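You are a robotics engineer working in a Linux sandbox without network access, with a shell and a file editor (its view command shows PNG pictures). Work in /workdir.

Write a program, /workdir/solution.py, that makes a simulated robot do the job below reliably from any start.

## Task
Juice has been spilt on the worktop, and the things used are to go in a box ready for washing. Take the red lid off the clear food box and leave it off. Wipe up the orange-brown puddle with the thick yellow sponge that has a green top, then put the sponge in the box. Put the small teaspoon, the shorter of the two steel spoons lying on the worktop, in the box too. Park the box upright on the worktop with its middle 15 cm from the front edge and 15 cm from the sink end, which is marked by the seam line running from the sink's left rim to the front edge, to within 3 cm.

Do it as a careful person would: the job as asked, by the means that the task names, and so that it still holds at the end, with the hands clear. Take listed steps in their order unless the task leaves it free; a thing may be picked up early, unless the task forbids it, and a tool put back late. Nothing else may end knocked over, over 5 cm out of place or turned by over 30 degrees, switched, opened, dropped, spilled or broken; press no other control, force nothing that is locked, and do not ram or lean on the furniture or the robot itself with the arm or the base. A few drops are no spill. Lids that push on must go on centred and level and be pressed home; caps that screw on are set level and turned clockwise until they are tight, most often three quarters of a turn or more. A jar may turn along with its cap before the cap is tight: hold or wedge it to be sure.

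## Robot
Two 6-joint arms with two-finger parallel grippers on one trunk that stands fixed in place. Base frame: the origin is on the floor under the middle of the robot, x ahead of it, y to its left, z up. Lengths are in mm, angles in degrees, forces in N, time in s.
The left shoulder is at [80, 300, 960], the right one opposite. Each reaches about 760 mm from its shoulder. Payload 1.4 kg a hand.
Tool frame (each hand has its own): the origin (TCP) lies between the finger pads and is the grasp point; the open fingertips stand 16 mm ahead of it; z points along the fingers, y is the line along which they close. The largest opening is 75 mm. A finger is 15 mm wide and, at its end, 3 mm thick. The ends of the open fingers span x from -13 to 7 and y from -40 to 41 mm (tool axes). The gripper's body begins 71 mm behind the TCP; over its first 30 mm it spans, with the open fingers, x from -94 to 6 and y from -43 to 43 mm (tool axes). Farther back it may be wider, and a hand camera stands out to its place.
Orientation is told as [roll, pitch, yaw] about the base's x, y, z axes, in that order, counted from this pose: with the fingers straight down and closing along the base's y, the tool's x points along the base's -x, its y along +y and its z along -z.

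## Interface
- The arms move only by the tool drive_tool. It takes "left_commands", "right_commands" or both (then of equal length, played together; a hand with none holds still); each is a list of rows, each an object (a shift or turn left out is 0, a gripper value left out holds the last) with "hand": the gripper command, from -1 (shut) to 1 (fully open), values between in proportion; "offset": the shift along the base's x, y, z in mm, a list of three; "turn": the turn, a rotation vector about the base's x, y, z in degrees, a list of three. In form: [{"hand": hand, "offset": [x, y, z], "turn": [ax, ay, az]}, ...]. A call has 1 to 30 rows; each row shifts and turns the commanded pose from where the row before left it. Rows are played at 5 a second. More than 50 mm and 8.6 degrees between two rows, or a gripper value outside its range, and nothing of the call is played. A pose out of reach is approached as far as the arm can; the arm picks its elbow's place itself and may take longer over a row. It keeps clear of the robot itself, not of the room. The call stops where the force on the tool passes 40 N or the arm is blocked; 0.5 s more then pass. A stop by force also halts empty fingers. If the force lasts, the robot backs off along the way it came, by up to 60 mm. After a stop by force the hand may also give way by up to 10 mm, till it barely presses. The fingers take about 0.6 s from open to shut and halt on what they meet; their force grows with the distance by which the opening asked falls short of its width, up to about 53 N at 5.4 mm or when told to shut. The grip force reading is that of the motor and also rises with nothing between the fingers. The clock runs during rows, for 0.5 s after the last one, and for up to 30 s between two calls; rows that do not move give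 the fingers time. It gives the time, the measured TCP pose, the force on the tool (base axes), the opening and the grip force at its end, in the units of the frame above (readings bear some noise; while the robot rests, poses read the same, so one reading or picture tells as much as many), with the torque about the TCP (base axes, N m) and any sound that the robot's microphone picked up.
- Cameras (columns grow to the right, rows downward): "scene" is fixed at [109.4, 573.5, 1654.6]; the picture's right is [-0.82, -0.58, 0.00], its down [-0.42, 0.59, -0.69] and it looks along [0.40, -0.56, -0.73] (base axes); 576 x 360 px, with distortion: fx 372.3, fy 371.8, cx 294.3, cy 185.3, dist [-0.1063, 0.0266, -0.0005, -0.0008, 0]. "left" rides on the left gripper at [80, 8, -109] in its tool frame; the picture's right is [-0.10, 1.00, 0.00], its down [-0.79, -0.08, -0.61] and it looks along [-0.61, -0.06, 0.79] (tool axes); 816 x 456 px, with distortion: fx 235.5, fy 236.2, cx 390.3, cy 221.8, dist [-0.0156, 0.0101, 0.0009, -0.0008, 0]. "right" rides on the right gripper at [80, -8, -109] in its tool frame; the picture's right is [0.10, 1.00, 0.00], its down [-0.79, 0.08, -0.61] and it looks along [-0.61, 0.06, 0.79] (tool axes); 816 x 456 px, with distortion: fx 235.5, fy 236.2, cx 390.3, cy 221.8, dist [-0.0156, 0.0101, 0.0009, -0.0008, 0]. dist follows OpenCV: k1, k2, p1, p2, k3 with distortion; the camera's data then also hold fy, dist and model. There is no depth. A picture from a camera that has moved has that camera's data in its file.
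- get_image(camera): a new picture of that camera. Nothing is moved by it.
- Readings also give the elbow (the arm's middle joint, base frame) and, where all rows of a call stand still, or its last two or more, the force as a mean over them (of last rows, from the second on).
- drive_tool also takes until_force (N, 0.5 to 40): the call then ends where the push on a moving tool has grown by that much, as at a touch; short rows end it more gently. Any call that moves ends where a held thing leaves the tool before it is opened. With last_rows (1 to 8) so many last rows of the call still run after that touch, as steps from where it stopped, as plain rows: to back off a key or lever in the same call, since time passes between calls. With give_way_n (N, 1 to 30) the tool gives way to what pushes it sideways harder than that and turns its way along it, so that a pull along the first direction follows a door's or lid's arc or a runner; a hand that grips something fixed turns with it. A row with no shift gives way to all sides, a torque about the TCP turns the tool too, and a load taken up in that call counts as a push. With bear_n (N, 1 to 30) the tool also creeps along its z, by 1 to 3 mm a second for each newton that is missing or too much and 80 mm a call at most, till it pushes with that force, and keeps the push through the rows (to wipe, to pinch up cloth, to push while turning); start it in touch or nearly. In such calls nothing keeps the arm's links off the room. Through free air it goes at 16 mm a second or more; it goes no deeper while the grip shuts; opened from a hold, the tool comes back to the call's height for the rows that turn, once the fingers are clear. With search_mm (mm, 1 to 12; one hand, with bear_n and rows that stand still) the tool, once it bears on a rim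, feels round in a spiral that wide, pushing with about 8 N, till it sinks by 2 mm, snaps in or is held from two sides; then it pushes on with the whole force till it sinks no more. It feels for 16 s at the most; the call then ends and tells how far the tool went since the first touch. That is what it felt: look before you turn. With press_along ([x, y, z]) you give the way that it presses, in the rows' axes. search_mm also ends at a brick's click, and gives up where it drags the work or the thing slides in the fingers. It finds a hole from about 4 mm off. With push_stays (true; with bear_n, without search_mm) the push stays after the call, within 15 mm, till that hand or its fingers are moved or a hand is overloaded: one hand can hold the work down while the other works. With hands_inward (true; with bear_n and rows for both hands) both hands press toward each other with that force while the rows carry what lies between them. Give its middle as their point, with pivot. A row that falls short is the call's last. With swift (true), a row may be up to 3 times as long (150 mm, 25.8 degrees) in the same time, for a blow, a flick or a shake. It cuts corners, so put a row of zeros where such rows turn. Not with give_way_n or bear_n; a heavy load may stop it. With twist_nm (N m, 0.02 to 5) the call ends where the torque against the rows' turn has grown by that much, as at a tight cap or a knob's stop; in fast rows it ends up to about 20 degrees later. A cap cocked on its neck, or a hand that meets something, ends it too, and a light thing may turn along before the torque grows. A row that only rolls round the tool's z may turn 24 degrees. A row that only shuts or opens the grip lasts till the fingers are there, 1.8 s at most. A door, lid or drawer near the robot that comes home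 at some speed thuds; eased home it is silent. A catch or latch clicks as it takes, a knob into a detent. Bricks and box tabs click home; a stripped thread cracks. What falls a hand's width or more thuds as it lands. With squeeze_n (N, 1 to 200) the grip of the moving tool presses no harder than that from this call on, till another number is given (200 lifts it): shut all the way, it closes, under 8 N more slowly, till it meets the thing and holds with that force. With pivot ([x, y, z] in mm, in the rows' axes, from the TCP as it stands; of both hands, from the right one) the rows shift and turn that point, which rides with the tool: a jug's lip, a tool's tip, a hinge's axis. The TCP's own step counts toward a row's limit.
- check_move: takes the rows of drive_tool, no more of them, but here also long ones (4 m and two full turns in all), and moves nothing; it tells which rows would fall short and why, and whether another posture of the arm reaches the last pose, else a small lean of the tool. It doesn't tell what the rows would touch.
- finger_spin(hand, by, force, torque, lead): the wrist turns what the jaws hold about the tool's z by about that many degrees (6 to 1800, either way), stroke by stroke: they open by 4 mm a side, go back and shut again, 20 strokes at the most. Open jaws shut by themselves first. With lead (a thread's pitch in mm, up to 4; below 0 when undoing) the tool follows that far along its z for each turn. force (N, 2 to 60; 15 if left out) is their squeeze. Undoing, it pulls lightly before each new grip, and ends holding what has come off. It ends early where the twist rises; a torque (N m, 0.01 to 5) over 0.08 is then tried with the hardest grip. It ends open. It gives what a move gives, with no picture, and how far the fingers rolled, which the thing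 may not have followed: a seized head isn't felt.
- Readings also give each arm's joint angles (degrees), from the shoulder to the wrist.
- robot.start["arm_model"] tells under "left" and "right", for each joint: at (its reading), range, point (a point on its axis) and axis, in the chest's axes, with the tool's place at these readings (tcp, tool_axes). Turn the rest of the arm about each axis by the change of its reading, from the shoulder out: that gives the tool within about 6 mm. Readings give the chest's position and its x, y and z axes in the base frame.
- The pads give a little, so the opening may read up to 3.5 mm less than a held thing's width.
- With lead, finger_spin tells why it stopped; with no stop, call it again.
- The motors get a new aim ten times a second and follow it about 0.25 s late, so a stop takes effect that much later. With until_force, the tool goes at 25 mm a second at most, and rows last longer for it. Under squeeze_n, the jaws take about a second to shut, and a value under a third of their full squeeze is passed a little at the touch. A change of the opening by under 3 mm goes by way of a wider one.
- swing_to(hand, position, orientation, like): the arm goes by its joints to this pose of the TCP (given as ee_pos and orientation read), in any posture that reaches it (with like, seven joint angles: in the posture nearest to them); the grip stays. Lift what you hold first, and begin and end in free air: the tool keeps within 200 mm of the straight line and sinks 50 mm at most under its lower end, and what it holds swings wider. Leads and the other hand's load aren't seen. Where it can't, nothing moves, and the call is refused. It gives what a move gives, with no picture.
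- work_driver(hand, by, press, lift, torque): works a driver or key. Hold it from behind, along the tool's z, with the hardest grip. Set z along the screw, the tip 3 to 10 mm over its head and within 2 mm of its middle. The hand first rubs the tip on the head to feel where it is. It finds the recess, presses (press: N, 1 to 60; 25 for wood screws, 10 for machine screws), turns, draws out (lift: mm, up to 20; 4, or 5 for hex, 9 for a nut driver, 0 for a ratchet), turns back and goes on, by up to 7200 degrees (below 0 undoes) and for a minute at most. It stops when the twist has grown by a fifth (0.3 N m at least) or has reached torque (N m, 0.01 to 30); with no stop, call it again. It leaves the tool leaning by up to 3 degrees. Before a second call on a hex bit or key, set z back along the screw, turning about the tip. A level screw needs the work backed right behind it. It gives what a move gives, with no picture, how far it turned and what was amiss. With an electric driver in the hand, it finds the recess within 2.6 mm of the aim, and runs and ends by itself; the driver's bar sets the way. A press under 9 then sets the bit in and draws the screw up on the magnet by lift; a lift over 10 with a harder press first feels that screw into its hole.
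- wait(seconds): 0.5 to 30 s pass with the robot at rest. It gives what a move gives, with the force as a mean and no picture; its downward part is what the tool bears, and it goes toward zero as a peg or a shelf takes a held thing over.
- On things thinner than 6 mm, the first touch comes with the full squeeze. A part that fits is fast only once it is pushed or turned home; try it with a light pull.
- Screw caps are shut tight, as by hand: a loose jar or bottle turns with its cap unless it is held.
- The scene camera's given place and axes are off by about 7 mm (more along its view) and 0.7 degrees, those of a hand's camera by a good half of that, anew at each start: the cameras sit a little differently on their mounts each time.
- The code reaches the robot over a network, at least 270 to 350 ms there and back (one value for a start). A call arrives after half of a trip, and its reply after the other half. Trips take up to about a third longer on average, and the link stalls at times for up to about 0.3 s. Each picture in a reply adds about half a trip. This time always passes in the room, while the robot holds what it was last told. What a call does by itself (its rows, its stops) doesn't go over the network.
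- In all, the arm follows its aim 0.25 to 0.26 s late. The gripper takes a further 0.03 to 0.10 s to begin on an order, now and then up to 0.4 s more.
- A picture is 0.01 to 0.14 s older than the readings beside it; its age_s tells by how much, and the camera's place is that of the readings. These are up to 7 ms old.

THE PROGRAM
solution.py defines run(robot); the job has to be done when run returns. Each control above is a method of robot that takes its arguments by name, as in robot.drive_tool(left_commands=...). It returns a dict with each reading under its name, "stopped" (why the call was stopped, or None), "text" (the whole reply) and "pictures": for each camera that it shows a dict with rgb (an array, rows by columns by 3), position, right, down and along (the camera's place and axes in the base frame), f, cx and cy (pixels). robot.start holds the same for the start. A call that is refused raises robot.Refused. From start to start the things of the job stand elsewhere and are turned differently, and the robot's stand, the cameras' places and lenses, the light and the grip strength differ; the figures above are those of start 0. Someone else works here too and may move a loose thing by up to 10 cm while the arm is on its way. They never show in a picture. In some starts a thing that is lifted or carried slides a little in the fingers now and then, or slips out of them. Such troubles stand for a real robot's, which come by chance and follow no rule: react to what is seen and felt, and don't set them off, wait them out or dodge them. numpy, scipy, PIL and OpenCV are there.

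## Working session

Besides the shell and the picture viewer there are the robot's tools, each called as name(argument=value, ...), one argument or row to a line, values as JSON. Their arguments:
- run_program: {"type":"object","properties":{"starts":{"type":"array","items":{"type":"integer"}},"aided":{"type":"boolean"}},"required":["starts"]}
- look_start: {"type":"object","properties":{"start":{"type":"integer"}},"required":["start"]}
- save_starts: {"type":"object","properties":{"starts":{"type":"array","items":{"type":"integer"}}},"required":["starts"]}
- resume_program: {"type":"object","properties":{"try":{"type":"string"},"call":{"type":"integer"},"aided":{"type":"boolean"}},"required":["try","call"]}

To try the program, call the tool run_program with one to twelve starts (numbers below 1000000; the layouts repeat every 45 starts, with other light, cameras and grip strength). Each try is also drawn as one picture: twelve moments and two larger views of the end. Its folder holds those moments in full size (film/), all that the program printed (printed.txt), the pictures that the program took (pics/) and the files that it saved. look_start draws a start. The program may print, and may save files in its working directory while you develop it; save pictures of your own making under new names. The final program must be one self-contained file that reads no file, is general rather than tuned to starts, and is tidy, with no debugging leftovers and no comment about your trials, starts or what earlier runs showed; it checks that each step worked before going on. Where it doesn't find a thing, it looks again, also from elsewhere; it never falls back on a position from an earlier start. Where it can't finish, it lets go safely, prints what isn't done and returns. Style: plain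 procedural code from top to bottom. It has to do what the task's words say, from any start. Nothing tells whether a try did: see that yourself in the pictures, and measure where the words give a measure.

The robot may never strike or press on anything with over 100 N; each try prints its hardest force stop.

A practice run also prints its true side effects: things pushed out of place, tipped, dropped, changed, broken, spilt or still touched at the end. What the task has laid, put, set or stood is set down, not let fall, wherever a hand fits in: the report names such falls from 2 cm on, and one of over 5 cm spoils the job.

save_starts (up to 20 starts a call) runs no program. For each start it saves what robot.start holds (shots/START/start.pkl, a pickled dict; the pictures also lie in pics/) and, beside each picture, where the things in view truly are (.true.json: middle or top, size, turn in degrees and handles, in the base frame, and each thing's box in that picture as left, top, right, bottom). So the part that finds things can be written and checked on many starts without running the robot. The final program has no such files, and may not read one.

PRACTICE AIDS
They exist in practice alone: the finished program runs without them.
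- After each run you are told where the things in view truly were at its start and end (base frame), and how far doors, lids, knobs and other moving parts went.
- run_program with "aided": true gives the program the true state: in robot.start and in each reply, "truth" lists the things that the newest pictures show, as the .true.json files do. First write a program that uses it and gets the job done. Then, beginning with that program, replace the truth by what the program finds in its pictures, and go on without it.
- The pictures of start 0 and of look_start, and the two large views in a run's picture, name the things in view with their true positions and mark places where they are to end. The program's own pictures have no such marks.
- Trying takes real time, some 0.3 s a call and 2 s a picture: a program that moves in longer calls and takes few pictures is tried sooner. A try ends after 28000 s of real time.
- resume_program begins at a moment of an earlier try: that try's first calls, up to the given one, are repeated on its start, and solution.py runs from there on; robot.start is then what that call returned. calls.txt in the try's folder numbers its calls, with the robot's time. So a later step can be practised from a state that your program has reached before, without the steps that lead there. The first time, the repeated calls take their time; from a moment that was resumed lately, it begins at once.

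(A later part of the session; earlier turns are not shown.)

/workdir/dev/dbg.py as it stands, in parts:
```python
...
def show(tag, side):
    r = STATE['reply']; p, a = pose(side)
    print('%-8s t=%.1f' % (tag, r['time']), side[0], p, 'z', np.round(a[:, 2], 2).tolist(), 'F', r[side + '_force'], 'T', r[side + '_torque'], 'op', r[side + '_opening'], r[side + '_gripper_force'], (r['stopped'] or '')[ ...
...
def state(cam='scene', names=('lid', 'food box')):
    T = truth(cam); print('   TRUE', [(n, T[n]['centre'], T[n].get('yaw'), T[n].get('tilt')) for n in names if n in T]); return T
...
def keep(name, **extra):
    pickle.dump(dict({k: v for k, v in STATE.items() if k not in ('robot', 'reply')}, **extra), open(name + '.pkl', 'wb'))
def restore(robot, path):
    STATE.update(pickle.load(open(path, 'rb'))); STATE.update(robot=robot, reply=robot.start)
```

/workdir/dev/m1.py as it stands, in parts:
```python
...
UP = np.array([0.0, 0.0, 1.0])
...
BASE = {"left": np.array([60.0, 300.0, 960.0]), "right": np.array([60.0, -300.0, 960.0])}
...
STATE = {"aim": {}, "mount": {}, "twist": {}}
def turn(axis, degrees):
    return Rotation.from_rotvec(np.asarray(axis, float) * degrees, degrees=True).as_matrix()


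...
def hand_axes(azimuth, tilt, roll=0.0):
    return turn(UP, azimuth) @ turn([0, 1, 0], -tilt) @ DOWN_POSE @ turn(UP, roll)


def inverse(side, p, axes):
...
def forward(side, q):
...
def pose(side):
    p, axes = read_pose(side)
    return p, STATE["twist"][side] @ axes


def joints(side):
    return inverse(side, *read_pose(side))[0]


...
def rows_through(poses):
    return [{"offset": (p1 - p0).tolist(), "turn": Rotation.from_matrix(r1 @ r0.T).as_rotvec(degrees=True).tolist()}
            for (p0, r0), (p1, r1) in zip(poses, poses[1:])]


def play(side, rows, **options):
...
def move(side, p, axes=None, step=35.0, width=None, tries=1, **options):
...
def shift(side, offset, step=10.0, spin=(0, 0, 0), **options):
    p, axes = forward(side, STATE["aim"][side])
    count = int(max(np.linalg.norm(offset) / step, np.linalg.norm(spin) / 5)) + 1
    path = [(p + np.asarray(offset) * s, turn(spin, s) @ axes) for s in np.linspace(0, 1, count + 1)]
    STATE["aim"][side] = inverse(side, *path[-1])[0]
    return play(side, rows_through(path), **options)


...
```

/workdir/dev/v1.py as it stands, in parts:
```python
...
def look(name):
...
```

View /workdir/v/a.png

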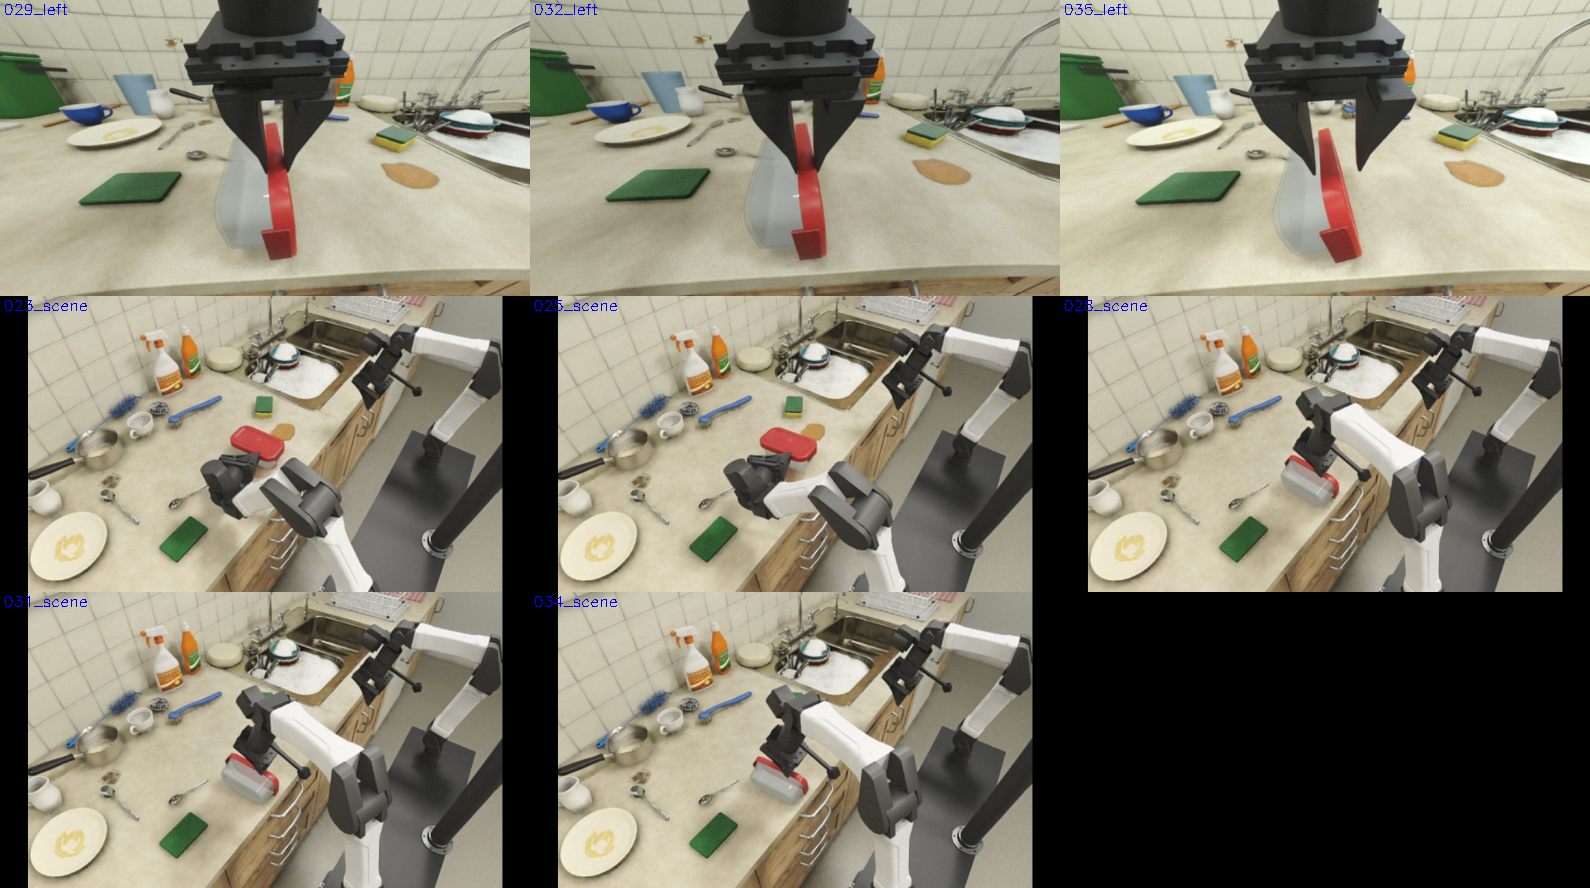

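```bash
cd /workdir/dev; cat m1.py; echo ------; cat v1.py
```

```text
import cv2
import numpy as np
from scipy.ndimage import map_coordinates
from scipy.optimize import least_squares
from scipy.spatial.transform import Rotation

TOP = 900.0
UP = np.array([0.0, 0.0, 1.0])
DOWN_POSE = np.diag([-1.0, 1.0, -1.0])
BASE = {"left": np.array([60.0, 300.0, 960.0]), "right": np.array([60.0, -300.0, 960.0])}
WRIST = np.array([-44.0, 0.0, -166.5])
SHOULDER, UPPER_ARM, FOREARM, WRIST_LINK, ELBOW_BEND = 20.0, 264.0, 252.2, 74.0, 13.8
STICTION = np.array([0.18, 0.62, 0.5, 0.3, 0.37, 0.32])
STATE = {"aim": {}, "mount": {}, "twist": {}}


def turn(axis, degrees):
    return Rotation.from_rotvec(np.asarray(axis, float) * degrees, degrees=True).as_matrix()


def heading(degrees):
    return np.array([np.cos(np.radians(degrees)), np.sin(np.radians(degrees)), 0.0])


def hand_axes(azimuth, tilt, roll=0.0):
    return turn(UP, azimuth) @ turn([0, 1, 0], -tilt) @ DOWN_POSE @ turn(UP, roll)


def inverse(side, p, axes):
    wrist = np.asarray(p) + axes @ WRIST - BASE[side]
    azimuth = np.degrees(np.arctan2(wrist[1], wrist[0]))
    out, along = heading(azimuth), axes[:, 2]
    yaw = np.degrees(np.arcsin(np.clip(along @ np.cross(UP, out), -1, 1)))
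    pitch = np.arctan2(along @ out, along[2]) % (2 * np.pi)
    r = wrist @ out - SHOULDER - WRIST_LINK * np.sin(pitch)
    h = wrist[2] - WRIST_LINK * np.cos(pitch)
    span = np.hypot(r, h)
    bend = np.arccos(np.clip((span ** 2 - UPPER_ARM ** 2 - FOREARM ** 2) / (2 * UPPER_ARM * FOREARM), -1, 1))
    lift = np.degrees(np.arctan2(r, h) - np.arctan2(FOREARM * np.sin(bend), UPPER_ARM + FOREARM * np.cos(bend)))
    elbow = np.degrees(bend) + ELBOW_BEND
    x0 = out * np.cos(pitch) - UP * np.sin(pitch)
    roll = np.degrees(np.arctan2(axes[:, 0] @ np.cross(along, x0), axes[:, 0] @ x0))
    return np.array([azimuth, lift, elbow, np.degrees(pitch) - lift - elbow, yaw, roll]), UPPER_ARM + FOREARM - span


def forward(side, q):
    out = heading(q[0])
    lift, fore, pitch, yaw, roll = np.radians([q[1], q[1] + q[2] - ELBOW_BEND, q[1] + q[2] + q[3], q[4], q[5]])
    links = np.array([UPPER_ARM, FOREARM, WRIST_LINK])
    wrist = BASE[side] + out * (SHOULDER + links @ np.sin([lift, fore, pitch])) + UP * (links @ np.cos([lift, fore, pitch]))
    along = np.cos(yaw) * (out * np.sin(pitch) + UP * np.cos(pitch)) + np.cross(UP, out) * np.sin(yaw)
    x0 = out * np.cos(pitch) - UP * np.sin(pitch)
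    x = x0 * np.cos(roll) + np.cross(along, x0) * np.sin(roll)
    axes = np.column_stack([x, np.cross(along, x), along])
    return wrist - axes @ WRIST, axes


def reachable(side, p, axes, spare=8.0):
    q, left = inverse(side, p, axes)
    return left > spare and abs(q[3]) < 84 and abs(q[4]) < 80 and abs(q[5]) < 113 and q[1] < 113 and q[2] < 168


def read_pose(side):
    reply = STATE["reply"]
    axes = Rotation.from_euler("xyz", reply[side + "_orientation"], degrees=True).as_matrix() @ DOWN_POSE
    return np.array(reply[side + "_ee_pos"], float), axes


def pose(side):
    p, axes = read_pose(side)
    return p, STATE["twist"][side] @ axes


def joints(side):
    return inverse(side, *read_pose(side))[0]


def opening(side):
    return STATE["reply"][side + "_opening"]


def rows_through(poses):
    return [{"offset": (p1 - p0).tolist(), "turn": Rotation.from_matrix(r1 @ r0.T).as_rotvec(degrees=True).tolist()}
            for (p0, r0), (p1, r1) in zip(poses, poses[1:])]


def play(side, rows, **options):
    for first in range(0, len(rows), 30):
        STATE["reply"] = STATE["robot"].drive_tool(**{side + "_commands": rows[first:first + 30]}, **options)
        if STATE["reply"]["stopped"]:
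            STATE["aim"][side] = joints(side)
            return False
    return True


def move(side, p, axes=None, step=35.0, width=None, tries=1, **options):
    axes = read_pose(side)[1] if axes is None else STATE["twist"][side].T @ axes
    goal = inverse(side, p, axes)[0]
    for attempt in range(tries):
        now, aim = joints(side), STATE["aim"][side]
        if attempt and np.linalg.norm(read_pose(side)[0] - p) < 1.5:
            break
        way = goal - now
        target = np.where(np.abs(way) > 0.08, goal + np.sign(way) * STICTION, aim)
        fine = [forward(side, q) for q in np.linspace(aim, target, 13)]
        pace = max(max(np.linalg.norm(r["offset"]) / step, np.linalg.norm(r["turn"]) / 7.5) for r in rows_through(fine))
        rows = rows_through([forward(side, q) for q in np.linspace(aim, target, int(12 * pace) + 2)])
        if width is not None:
            rows[0]["hand"] = width / 37.5 - 1
        if not play(side, rows, **options):
            return False
        STATE["aim"][side] = joints(side) + np.clip(target - joints(side), -1.3 * STICTION, 1.3 * STICTION)
    return True


def shift(side, offset, step=10.0, spin=(0, 0, 0), **options):
    p, axes = forward(side, STATE["aim"][side])
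    count = int(max(np.linalg.norm(offset) / step, np.linalg.norm(spin) / 5)) + 1
    path = [(p + np.asarray(offset) * s, turn(spin, s) @ axes) for s in np.linspace(0, 1, count + 1)]
    STATE["aim"][side] = inverse(side, *path[-1])[0]
    return play(side, rows_through(path), **options)


def grip(side, width, squeeze=200):
    play(side, [{"hand": width / 37.5 - 1}, {}], squeeze_n=squeeze)
    return opening(side)
------


FINGERTIPS = np.array([[7, -39.2, 15], [7, 39.2, 15.0]])


def camera(picture):
    matrix = np.array([[picture["f"], 0, picture["cx"]], [0, picture.get("fy", picture["f"]), picture["cy"]], [0, 0, 1.0]])
    u, _, v = np.linalg.svd(np.array([picture["right"], picture["down"], picture["along"]], float).T)
    return {"rgb": np.ascontiguousarray(picture["rgb"]), "K": matrix, "dist": np.array(picture.get("dist", np.zeros(5)), float),
            "R": u @ v, "t": np.array(picture["position"], float)}


def undistort(cam, pixels):
    return cv2.undistortPoints(np.asarray(pixels, float).reshape(-1, 1, 2), cam["K"], cam["dist"]).reshape(-1, 2)


def rays(cam, pixels):
    flat = undistort(cam, pixels)
    d = np.c_[flat, np.ones(len(flat))] @ cam["R"].T
    return d / np.linalg.norm(d, axis=1)[:, None]


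def on_plane(cam, pixels, z):
    d = rays(cam, pixels)
    return cam["t"] + d * ((z - cam["t"][2]) / np.minimum(d[:, 2:], -1e-3))


def project(cam, points):
    q = (np.asarray(points, float).reshape(-1, 3) - cam["t"]) @ cam["R"]
    x, y = np.clip(q[:, :2] / np.maximum(q[:, 2:], 1e-3), -2.5, 2.5).T
    r = x * x + y * y
    k1, k2, p1, p2, k3 = cam["dist"]
    g = 1 + r * (k1 + r * (k2 + r * k3))
    flat = np.c_[x * g + 2 * p1 * x * y + p2 * (r + 2 * x * x), y * g + p1 * (r + 2 * y * y) + 2 * p2 * x * y]
    return flat * np.diag(cam["K"])[:2] + cam["K"][:2, 2]


def find_fingertips(cam, p, axes):
    grey = np.log(cv2.GaussianBlur(cam["rgb"].max(2).astype(np.float32), (0, 0), 0.7) + 15)
    shape = np.array([(-31, 35), (-21, 25), (-13, 15), (-8.7, 10), (-3.6, 3), (-2, 0.6), (0, 0), (2, 0.6), (3.3, 3),
                      (4.2, 6), (4.7, 10), (5, 15), (4.8, 25), (4.7, 35)])
    edge = np.vstack([np.linspace(a, b, 3, endpoint=False) for a, b in zip(shape, shape[1:])])
    tips = project(cam, p + FINGERTIPS @ axes.T)
    lean = 0.45 * np.arcsin((tips[1, 1] - tips[0, 1]) / np.linalg.norm(tips[1] - tips[0]))
    for k, sign in enumerate((1, -1)):
        outline = (edge * [sign, 1]) @ np.array([[np.cos(lean), np.sin(lean)], [-np.sin(lean), np.cos(lean)]])
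        tangent = np.gradient(outline, axis=0)
        normal = 1.3 * sign * np.c_[tangent[:, 1], -tangent[:, 0]] / np.linalg.norm(tangent, axis=1)[:, None]
        for span, step in ((16, 1), (1, 0.2)):
            d = np.arange(-span, span + 0.01, step)
            places = np.stack(np.meshgrid(d, d), -1).reshape(-1, 1, 2) + tips[k]
            outside, inside = (map_coordinates(grey, (places + outline + n).T[::-1], order=1) for n in (normal, -normal))
            tips[k] = places[np.minimum(outside - inside, 1.0).mean(0).argmax(), 0]
    return tips


def mount_error(cam, p, axes):
    across = [np.eye(3) - np.outer(d, d) for d in rays(cam, find_fingertips(cam, p, axes))]
    known = np.concatenate([a @ tip for a, tip in zip(across, p + FINGERTIPS @ axes.T - cam["t"])] + [np.zeros(3)])
    return axes.T @ np.linalg.lstsq(np.vstack(across + [0.05 * np.eye(3)]), known, rcond=None)[0]


def level(cam):
    grey = cv2.createCLAHE(2.5, (8, 5)).apply(cv2.GaussianBlur(cv2.cvtColor(cam["rgb"], cv2.COLOR_RGB2GRAY), (0, 0), 0.8))
    lines = cv2.createLineSegmentDetector().detect(grey)[0].reshape(-1, 4)
    length = np.linalg.norm(lines[:, :2] - lines[:, 2:], axis=1)
    dark = cv2.dilate((cv2.blur(cam["rgb"].max(2), (5, 5)) < 90).astype(np.uint8), np.ones((7, 7), np.uint8)) > 0
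    middle = np.clip(((lines[:, :2] + lines[:, 2:]) / 2).astype(int), 0, np.array(grey.shape[::-1]) - 1)
    keep = (length > 16) & ~dark[middle[:, 1], middle[:, 0]]
    a, b, length = rays(cam, lines[keep, :2]), rays(cam, lines[keep, 2:]), length[keep]
    normals, middles = (v / np.linalg.norm(v, axis=1)[:, None] for v in (np.cross(a, b), a + b))
    twist, noise, index = np.eye(3), np.hypot(0.004, 0.35 / length), np.arange(len(length))
    for wide in (0.09, 0.07, 0.05, 0.035, 0.025, 0.015, 0.01, 0.005, 0.003, 0, 0):
        n = normals @ twist.T
        lever = np.sqrt(1.02 - (middles @ twist.T) ** 2)
        axis = np.abs(n / lever).argmin(1)
        error = (n / lever)[index, axis]
        slope = np.cross(n, np.eye(3)[axis]) / lever[index, axis][:, None]
        weight = (length / 30 if wide > 0.02 else 1) / (1 + (error / np.hypot(wide, 2 * noise)) ** 2) ** 2 / np.hypot(noise, wide / 3) ** 2
        stiffness = slope.T @ (weight[:, None] * slope) + np.eye(3) / 0.05 ** 2
        pull = slope.T @ (weight * error) + Rotation.from_matrix(twist).as_rotvec() / 0.05 ** 2
        twist = Rotation.from_rotvec(-np.linalg.solve(stiffness, pull)).as_matrix() @ twist
    return twist, np.degrees(np.linalg.eigvalsh(stiffness).min() ** -0.5)


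def look(name):
    cam = camera(STATE["robot"].get_image(camera=name)["pictures"][name])
    twist, doubt = level(cam)
    if doubt < 0.3:
        STATE["twist"][name] = twist
    cam["doubt"] = doubt
    if name != "scene":
        p, axes = read_pose(name)
        cam["t"] = p + STATE["twist"][name] @ (cam["t"] + axes @ STATE["mount"][name] - p)
    cam["R"] = STATE["twist"][name] @ cam["R"]
    return cam


def ring(length, width, radius, z):
    angle = np.radians(np.linspace(0, 90, 6) + 90 * np.arange(4)[:, None]).ravel()
    corners = np.repeat([(1, 1), (-1, 1), (-1, -1), (1, -1)], 6, axis=0) * [length / 2 - radius, width / 2 - radius]
    return np.c_[corners + radius * np.c_[np.cos(angle), np.sin(angle)], np.full(24, z)]


def cuboid(xs, ys, zs):
    return np.array([[x, y, z] for x in xs for y in ys for z in zs], float)


LID_SHAPE = [np.vstack([ring(170, 98, 26, -8.5), ring(170, 98, 26, 3), ring(168, 96, 25, 6.5), ring(162, 90, 22, 8.5)]),
             cuboid((-88, -85), (-23.5, 23.5), (-15, 4)), cuboid((85, 88), (-23.5, 23.5), (-15, 4))]


def hull_distance(corners, points):
    hull = corners[cv2.convexHull(corners.astype(np.float32), returnPoints=False)[:, 0]]
    edge = np.roll(hull, -1, 0) - hull
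    normal = np.c_[edge[:, 1], -edge[:, 0]] / np.maximum(np.linalg.norm(edge, axis=1), 1e-9)[:, None]
    return (points @ normal.T - (hull * normal).sum(1)).max(1)


def fit_outline(cam, pixels, shape, centre, yaw, give=(60, 60, 20, 30, 0.7, 0.7)):
    seen = undistort(cam, pixels)

    def misfit(v):
        axes = turn([v[4], v[5], 0], 1) @ turn(UP, yaw + v[3])
        parts = [(part @ axes.T + centre + v[:3] - cam["t"]) @ cam["R"] for part in shape]
        gaps = np.min([hull_distance(part[:, :2] / np.maximum(part[:, 2:], 5), seen) for part in parts], 0)
        return np.r_[gaps * cam["K"][0, 0] + 0.5, np.tile(v / give, 20)]

    v = np.zeros(6)
    for loss, scale in (("soft_l1", 3), ("cauchy", 1)):
        found = least_squares(misfit, v, loss=loss, f_scale=scale, x_scale=[1, 1, 1, 0.5, 0.5, 0.5], max_nfev=25)
        v = found.x
    return centre + v[:3], yaw + v[3], np.mean(np.abs(found.fun[:len(seen)]) < 1.5)


def red_mask(rgb):
    r, g, b = cv2.split(cv2.GaussianBlur(rgb.astype(np.float32), (0, 0), 0.6))
    return (r - g > 0.14 * r + 4) & (r > 55) & (g - b < 0.4 * (r - g))


def dark_mask(rgb):
    rgb = rgb.astype(int)
    return cv2.erode(((rgb.max(2) < 95) & (rgb.max(2) - rgb.min(2) < 24)).astype(np.uint8), np.ones((3, 3), np.uint8)) > 0


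def free_outline(cam, mask):
    contours = cv2.findContours(mask.astype(np.uint8), cv2.RETR_EXTERNAL, cv2.CHAIN_APPROX_NONE)[0]
    pixels = np.vstack([c[:, 0] for c in contours])
    hidden = cv2.dilate(dark_mask(cam["rgb"]).astype(np.uint8), np.ones((7, 7), np.uint8)) > 0
    hidden[:2] = hidden[-2:] = hidden[:, :2] = hidden[:, -2:] = True
    return pixels[~hidden[pixels[:, 1], pixels[:, 0]]]


def see_lid(cam, centre, yaw):
    count, labels, stats, _ = cv2.connectedComponentsWithStats(red_mask(cam["rgb"]).astype(np.uint8))
    near = np.zeros(labels.shape, np.uint8)
    cv2.fillConvexPoly(near, cv2.convexHull(project(cam, (LID_SHAPE[0] * [1.3, 1.5, 2]) @ turn(UP, yaw).T + centre).astype(np.int32)), 1)
    keep = [i for i in range(1, count) if stats[i, 4] > 60 and near[labels == i].mean() > 0.4]
    return fit_outline(cam, free_outline(cam, np.isin(labels, keep))[::2], LID_SHAPE, centre, yaw)
```

```bash
cd /workdir/dev; cat dbg.py; echo ------; cat e.py; echo -----; cat mk.sh; cat common.py; cat sheet.py; ls /workdir/runs; cat /workdir/runs/026_start0/calls.txt | tail -12
```

```text
import pickle
np.set_printoptions(precision=1, suppress=True, linewidth=200)
def show(tag, side):
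    r = STATE['reply']; p, a = pose(side)
    print('%-8s t=%.1f' % (tag, r['time']), side[0], p, 'z', np.round(a[:, 2], 2).tolist(), 'F', r[side + '_force'], 'T', r[side + '_torque'], 'op', r[side + '_opening'], r[side + '_gripper_force'], (r['stopped'] or '')[:70], [l[:100] for l in r['text'].split('\n') if 'sound' in l or 'hear' in l])
def truth(cam='scene'):
    return {t['name']: t for t in STATE['robot'].get_image(camera=cam).get('truth', [])}
def state(cam='scene', names=('lid', 'food box')):
    T = truth(cam); print('   TRUE', [(n, T[n]['centre'], T[n].get('yaw'), T[n].get('tilt')) for n in names if n in T]); return T
def begin(robot):
    STATE.update(robot=robot, reply=robot.start)
    STATE['twist']['scene'] = np.eye(3)
    for side in BASE:
        STATE['twist'][side] = np.eye(3); STATE['aim'][side] = joints(side)
        STATE['mount'][side] = mount_error(camera(robot.start['pictures'][side]), *read_pose(side))
def keep(name, **extra):
    pickle.dump(dict({k: v for k, v in STATE.items() if k not in ('robot', 'reply')}, **extra), open(name + '.pkl', 'wb'))
def restore(robot, path):
    STATE.update(pickle.load(open(path, 'rb'))); STATE.update(robot=robot, reply=robot.start)
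------


def run(robot):
    restore(robot,'/workdir/runs/014_start0/s.pkl')
    for s in BASE: STATE['aim'][s]=joints(s)
    p,A=pose('left')
    move('left',[480,130,1025],A); state()
    D=turn([1,0,0],78)@A; print(D[:,2],inverse('left',[440,160,1020],D))
    move('left',[440,160,1020],D,tries=2); show('down','left'); state(); look('left')
    shift('left',[0,0,-45],step=5,until_force=6); show('touch','left'); state(); look('left')
    grip('left',40); state(); look('left'); show('open','left')
    keep('s')
-----
cd /workdir/dev; cat "$@" > ../solution.py; python3 -m py_compile ../solution.py && echo built
import pickle, json, numpy as np, cv2
def load(s):
    d=pickle.load(open(f'/workdir/shots/{s}/start.pkl','rb'))
    return d
def truth(s):
    T={}
    for c in ('left','right','scene'):
        for t in json.load(open(f'/workdir/shots/{s}/pics/000_{c}.true.json'))['things']:
            T[t['name']]=t
    return T
def save(name,rgb): cv2.imwrite(f'/workdir/v/{name}.png',np.ascontiguousarray(rgb[...,::-1]))
def shot(path):
    d=json.load(open(path[:-4]+'.json')); d['rgb']=np.ascontiguousarray(cv2.imread(path)[...,::-1]); return d
import sys,glob,cv2,numpy as np
# sheet.py run pattern cols scale [x0 y0 x1 y1]
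run=sorted(glob.glob(f'/workdir/runs/{sys.argv[1]}*'))[-1]
fs=[]
for pat in sys.argv[2].split(','): fs+=sorted(glob.glob(f'{run}/pics/*{pat}*.png'))
fs=[f for f in fs if '/000_' not in f]
cols=int(sys.argv[3]); sc=float(sys.argv[4]); ims=[]
for f in fs:
    im=cv2.imread(f)
    if 'scene' not in f: im=im[::-1,::-1]
    else: im=cv2.copyMakeBorder(cv2.resize(im,(730,456)),0,0,43,43,cv2.BORDER_CONSTANT)
    if len(sys.argv)>5: x0,y0,x1,y1=map(int,sys.argv[5:9]); im=im[y0:y1,x0:x1]
    im=cv2.resize(im,None,fx=sc,fy=sc,interpolation=cv2.INTER_CUBIC if sc>1 else cv2.INTER_AREA).copy(); cv2.putText(im,f.split('/')[-1][:-4],(3,14),0,.5,(255,0,0),1); ims.append(im)
while len(ims)%cols: ims.append(ims[0]*0)
cv2.imwrite('/workdir/v/a.png',np.vstack([np.hstack(ims[i:i+cols]) for i in range(0,len(ims),cols)])); print(len(fs))
002_start1
005_start0
006_start0
007_start0
008_start0
009_start0
010_start0
011_start4
012_start5
013_start1
013_start6
014_start0
015_start0
016_start0
017_start0
018_start0
019_start0
020_start0
021_start0
022_start0
023_start0
024_start0
025_start0
026_start0
19 22.9 s drive_tool
20 23.2 s get_image
21 27.1 s drive_tool
22 28.1 s drive_tool
23 28.5 s get_image
24 29.0 s get_image
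25 30.9 s drive_tool
26 31.2 s get_image
27 31.7 s get_image
28 33.4 s drive_tool
29 33.8 s get_image
30 34.3 s get_image
```

View /workdir/start0/pics/000_scene.png

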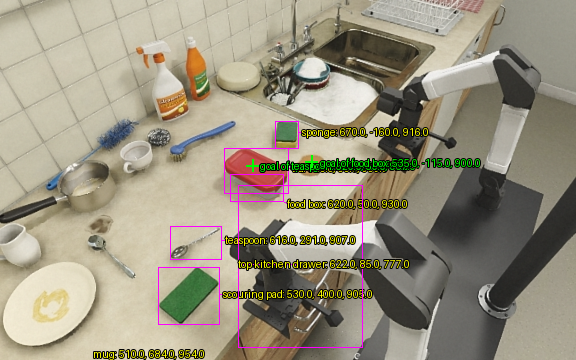

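```bash
cd /workdir/dev; cat /workdir/runs/026_start0/printed.txt; python3 sheet.py 026 0 2 0.9; ls /workdir/runs/026_start0 /workdir/runs/026_start0/pics; cat /workdir/shots/0/pics/000_scene.true.json | head -c 5000
```

```text
   TRUE [('lid', [523.0, 72.0, 995.0], 3.0, 6), ('food box', [521.0, 74.0, 966.0], 4.0, 6)]
[ 0.4 -0.  -0.9] (array([-19.9,  20.9,  70.5,  68.5,   4.8, -21.8]), np.float64(61.940262712587185))
down     t=28.1 l [ 437.5  159.7 1017.9] z [0.34, -0.04, -0.94] F [-3.7, 2.2, -2.9] T [-0.07, 0.11, -0.01] op 16.0 52.9  []
   TRUE [('lid', [478.0, 160.0, 960.0], 2.0, 84), ('food box', [477.0, 189.0, 957.0], 2.0, 84)]
touch    t=30.9 l [ 437.1  159.8 1010.5] z [0.38, -0.02, -0.93] F [0.8, -0.8, 0.5] T [-0.02, 0.14, 0.01] op 15.9 53.0 stopped in row 4 (left hand): the force on the tool changed by as much []
   TRUE [('lid', [477.0, 160.0, 952.0], 2.0, 84), ('food box', [476.0, 189.0, 949.0], 2.0, 84)]
   TRUE [('lid', [480.0, 163.0, 949.0], 4.0, 76), ('food box', [478.0, 191.0, 942.0], 4.0, 76)]
open     t=33.4 l [ 439.9  159.8 1010.8] z [0.39, -0.01, -0.92] F [-2.3, 1.7, -0.7] T [-0.08, 0.04, -0.03] op 39.9 0.0  []
8
/workdir/runs/026_start0:
calls.txt
film
film.png
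pics
printed.txt
s.pkl
solution.py

/workdir/runs/026_start0/pics:
023_scene.json
023_scene.png
025_scene.json
025_scene.png
028_scene.json
028_scene.png
029_left.json
029_left.png
031_scene.json
031_scene.png
032_left.json
032_left.png
034_scene.json
034_scene.png
035_left.json
035_left.png
{"time_s": 0.0, "things": [{"name": "food box", "centre": [620.0, 50.0, 930.0], "size": [162.0, 90.0, 61.0], "yaw": 0.0, "tilt": 0, "foot_top_z": [900.0, 961.0], "box": [230, 174, 283, 201]}, {"name": "sponge", "centre": [670.0, -160.0, 916.0], "corners": [[719.0, -182.0, 903.0], [671.0, -106.0, 903.0], [621.0, -138.0, 917.0], [669.0, -214.0, 929.0]], "top_z": 932.0, "box": [275, 121, 298, 148]}, {"name": "teaspoon", "centre": [616.0, 291.0, 907.0], "size": [140.0, 29.0, 14.0], "yaw": 78.0, "tilt": 0, "foot_top_z": [900.0, 914.0], "handles": [[612.0, 272.0, 907.0]], "box": [170, 226, 221, 259]}, {"name": "worktop", "top": [760.0, 520.0, 900.0], "size": [1480.0, 700.0], "yaw": -90.0}, {"name": "scouring pad", "centre": [530.0, 400.0, 905.0], "corners": [[563.0, 342.0, 905.0], [563.0, 458.0, 906.0], [497.0, 458.0, 906.0], [497.0, 342.0, 906.0]], "top_z": 909.0, "box": [158, 267, 219, 324]}, {"name": "top kitchen drawer", "centre": [622.0, 85.0, 777.0], "handles": [[375.0, 85.0, 795.0]], "moves": "slides", "axis": [-1.0, 0.0, 0.0], "now": 0.0, "shut_open": [0.0, 475.0], "box": [238, 185, 362, 347]}, {"name": "lid", "centre": [620.0, 50.0, 959.0], "size": [170.0, 98.0, 17.0], "yaw": 0.0, "tilt": 0, "foot_top_z": [951.0, 968.0], "box": [224, 148, 288, 193]}, {"name": "mug", "centre": [510.0, 684.0, 954.0], "size": [129.0, 97.0, 108.0], "yaw": -90.0, "tilt": 0, "foot_top_z": [900.0, 1008.0], "box": [93, 373, 104, 376]}]}
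```

View /workdir/v/a.png

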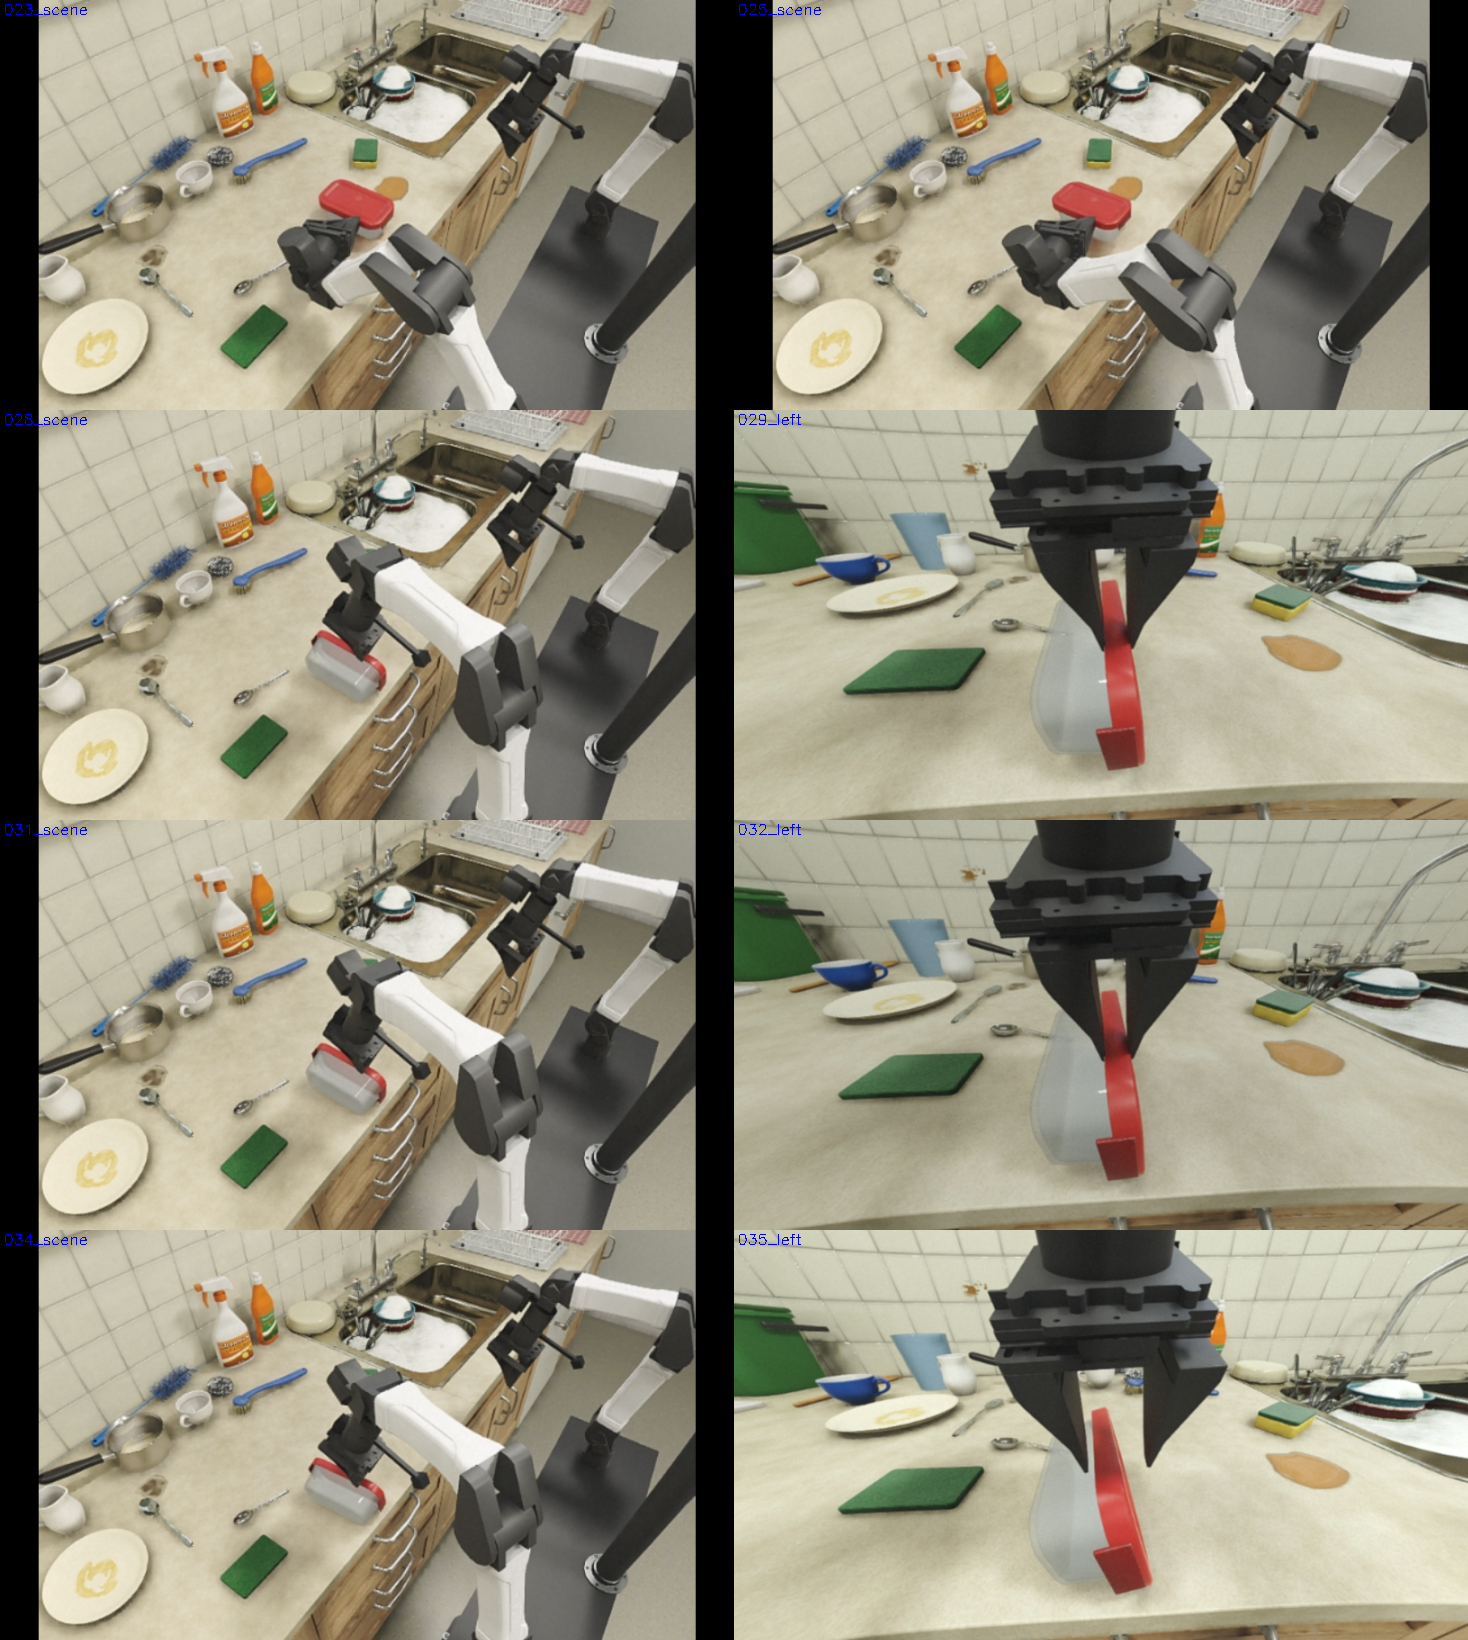

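```bash
cd /workdir/runs; sed -n '/^def run/,$p' 014_start0/solution.py; cat 014_start0/printed.txt; cat 014_start0/calls.txt
```

```text
def run(robot):
    begin(robot)
    T={t['name']:t for t in robot.start['truth']}
    lid=np.array(T['lid']['centre'],float); yaw=0.
    for side,sg in (('left',1),('right',-1)):
        p=pose(side)[0]; move(side,[p[0],p[1],1010],hand_axes(0,15))
    A=hand_axes(-70,80,-90)
    at=lambda c,y:c+turn(UP,y)@[-42,49,0]
    move('left',at(lid,yaw)-A[:,2]*80+UP*70,hand_axes(-70,65,-90),width=50); show('pre','left')
    c=look('left'); lid,yaw,s=see_lid(c,lid,yaw); print(lid,yaw,s,c['doubt'])
    move('left',at(lid,yaw)-A[:,2]*45+UP*8,A,tries=2); show('pre2','left')
    c=look('left'); lid,yaw,s=see_lid(c,lid,yaw); print(lid,yaw,s,c['doubt'])
    move('left',at(lid,yaw)-A[:,2]*25,A,tries=2); show('pre3','left')
    c=look('left'); lid,yaw,s=see_lid(c,lid,yaw); print(lid,yaw,s,c['doubt'])
    move('left',at(lid,yaw)-A[:,2]*4,A,step=8,tries=2); show('at','left'); state()
    grip('left',0); show('grip','left'); state(); look('left')
    shift('left',[-80,0,0],step=12); show('slid','left'); T=state()
    lid=np.array(T['lid']['centre'],float); yaw=T['lid']['yaw']
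    move('right',lid+[-150,-20,50],hand_axes(0,55)); show('preB','right')
    c=look('right'); lid,yaw,s=see_lid(c,lid,yaw); print(lid,yaw,s,c['doubt'])
    move('right',lid+turn(UP,yaw)@[-130,0,-25],hand_axes(yaw,68),tries=2); show('preB2','right')
    c=look('right'); l2,y2,s=see_lid(c,lid,yaw); print(l2,y2,s,c['doubt']); state()
    keep('s',lid=lid,yaw=yaw)
pre      t=6.3 l [ 550.1  172.2 1042.4] z [0.31, -0.85, -0.43] F [-5.3, -1.1, -0.3] T [0.17, 0.04, 0.02] op 50.1 0.0  []
[619.8  48.4 963.1] -0.39734879329790324 0.888268156424581 0.1243709156282092
pre2     t=9.7 l [562.5 138.6 972.7] z [0.34, -0.92, -0.18] F [9.1, 0.0, -1.4] T [-0.05, 0.11, 0.06] op 50.1 0.1  []
[614.   44.9 965.5] -0.6030757218378581 0.883177570093458 0.15941160596260975
pre3     t=12.4 l [564.1 117.3 970.4] z [0.34, -0.92, -0.18] F [-3.9, 0.1, 1.3] T [-0.05, 0.01, -0.07] op 50.1 0.0  []
[614.2  44.2 964.7] -1.2605218754474325 0.8571428571428571 0.1436116578114927
at       t=15.7 l [572.4  98.8 966.6] z [0.34, -0.92, -0.17] F [-5.0, 1.2, 1.2] T [-0.01, 0.02, -0.06] op 50.1 0.1  []
   TRUE [('lid', [621.0, 47.0, 959.0], 1.0, 0), ('food box', [621.0, 47.0, 930.0], 1.0, 0)]
grip     t=17.8 l [572.9  98.2 969.6] z [0.34, -0.93, -0.16] F [-3.2, 1.0, 3.0] T [-0.12, -0.01, 0.04] op 16.5 53.1  []
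   TRUE [('lid', [622.0, 43.0, 960.0], 3.0, 1), ('food box', [622.0, 44.0, 931.0], 3.0, 1)]
slid     t=21.1 l [499.   97.8 969.2] z [0.35, -0.92, -0.16] F [6.0, -0.4, 0.9] T [-0.32, -0.01, 0.02] op 16.4 52.8  []
   TRUE [('lid', [549.0, 44.0, 960.0], 3.0, 1), ('food box', [549.0, 44.0, 931.0], 3.0, 1)]
preB     t=25.1 r [ 399.3   24.6 1008.9] z [0.82, 0.0, -0.58] F [-3.9, -7.6, -3.8] T [0.03, 0.07, 0.11] op 75.0 0.0  []
[571.1  31.7 946.9] -3.1668940872691884 0.3657142857142857 0.13534567737956643
preB2    t=28.4 r [443.3  37.2 921.9] z [0.93, -0.05, -0.37] F [2.8, 5.2, -0.1] T [-0.03, 0.08, -0.01] op 75.0 0.0  []
[555.1  49.9 976.9] 14.31935765567836 0.5298013245033113 0.13185824457782175
   TRUE [('lid', [549.0, 43.0, 960.0], 3.0, 1), ('food box', [549.0, 44.0, 931.0], 3.0, 1)]
1 1.6 s drive_tool
2 3.2 s drive_tool
3 6.3 s drive_tool
4 6.6 s get_image
5 8.6 s drive_tool
6 9.7 s drive_tool
7 10.0 s get_image
8 11.3 s drive_tool
9 12.4 s drive_tool
10 12.7 s get_image
11 14.7 s drive_tool
12 15.7 s drive_tool
13 16.1 s get_image
14 17.8 s drive_tool
15 18.1 s get_image
16 18.6 s get_image
17 21.1 s drive_tool
18 21.4 s get_image
19 25.1 s drive_tool
20 25.4 s get_image
21 27.4 s drive_tool
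22 28.4 s drive_tool
23 28.8 s get_image
24 29.5 s get_image
```

```bash
cd /workdir/dev; cat >> dbg.py <<'EOF'
def jac(side, q, tip=0.0):
    p, a = forward(side, q); p = p + a[:, 2] * tip; cols = []
    for i in range(6):
        d = np.zeros(6); d[i] = 0.01
        p2, a2 = forward(side, q + d); p2 = p2 + a2[:, 2] * tip
        cols.append(np.r_[(p2 - p) / 1000, Rotation.from_matrix(a2 @ a.T).as_rotvec()] / np.radians(0.01))
    return np.array(cols).T
def taus(side):
    r = STATE['reply']; q = joints(side)
    t = -jac(side, q).T @ np.r_[r[side + '_force'], r[side + '_torque']]
    print('   TAU', side, np.round(t, 2).tolist(), 'DQ', np.round(STATE['aim'][side] - q, 2).tolist())
KP = np.array([90, 90, 90, 17, 17, 17.])
def go_aim(side, target, step=15., **options):
    aim = STATE['aim'][side]
    fine = [forward(side, q) for q in np.linspace(aim, target, 13)]
    pace = max(max(np.linalg.norm(r["offset"]) / step, np.linalg.norm(r["turn"]) / 5) for r in rows_through(fine))
    STATE['aim'][side] = target
    return play(side, rows_through([forward(side, q) for q in np.linspace(aim, target, int(12 * pace) + 2)]), **options)
def push(side, q, force, tip=15., **o):
    return go_aim(side, q + np.degrees(jac(side, q, tip)[:3].T @ np.array(force, float) / KP), **o)
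EOF
cat > e.py <<'EOF'


def run(robot):
    restore(robot,'/workdir/runs/026_start0/s.pkl')
    for s in BASE: STATE['aim'][s]=joints(s)
    p,A=pose('left')
    move('left',p+[-10,0,50],A); c=look('left'); T=state()
    lid=np.array(T['lid']['centre'],float)
    B=hand_axes(-86,42,-90)
    spot=lid+[0,52,31]
    print(inverse('left',spot-B[:,2]*15,B))
    move('left',spot-B[:,2]*15+UP*45,B,width=0,tries=2); show('above','left'); look('left')
    move('left',spot-B[:,2]*15+UP*15,B,tries=2); show('above','left'); look('left')
    shift('left',[0,0,-40],step=5,until_force=5); show('touch','left'); state(); look('left')
    q=joints('left')
    for f in (5,10,15,20,25):
        push('left',q,[0,0,-f]); show('push%d'%f,'left'); taus('left'); state()
    look('left')
    R=turn(UP,4)@turn([1,0,0],-14)@hand_axes(0,45)
    at=lid+turn(UP,4)@turn([1,0,0],-14)@[-20,0,49]
    print(inverse('right',at,R), inverse('right',at-R[:,2]*70,R))
    move('right',at-R[:,2]*70+[0,-80,20],R,width=50); look('right')
    move('right',at-R[:,2]*60+[0,-10,0],R,tries=2); look('right'); show('pre','right'); state()
    keep('s',q=q,lid=lid)
EOF
sh mk.sh m1.py v1.py dbg.py e.py
```

```text
built
```

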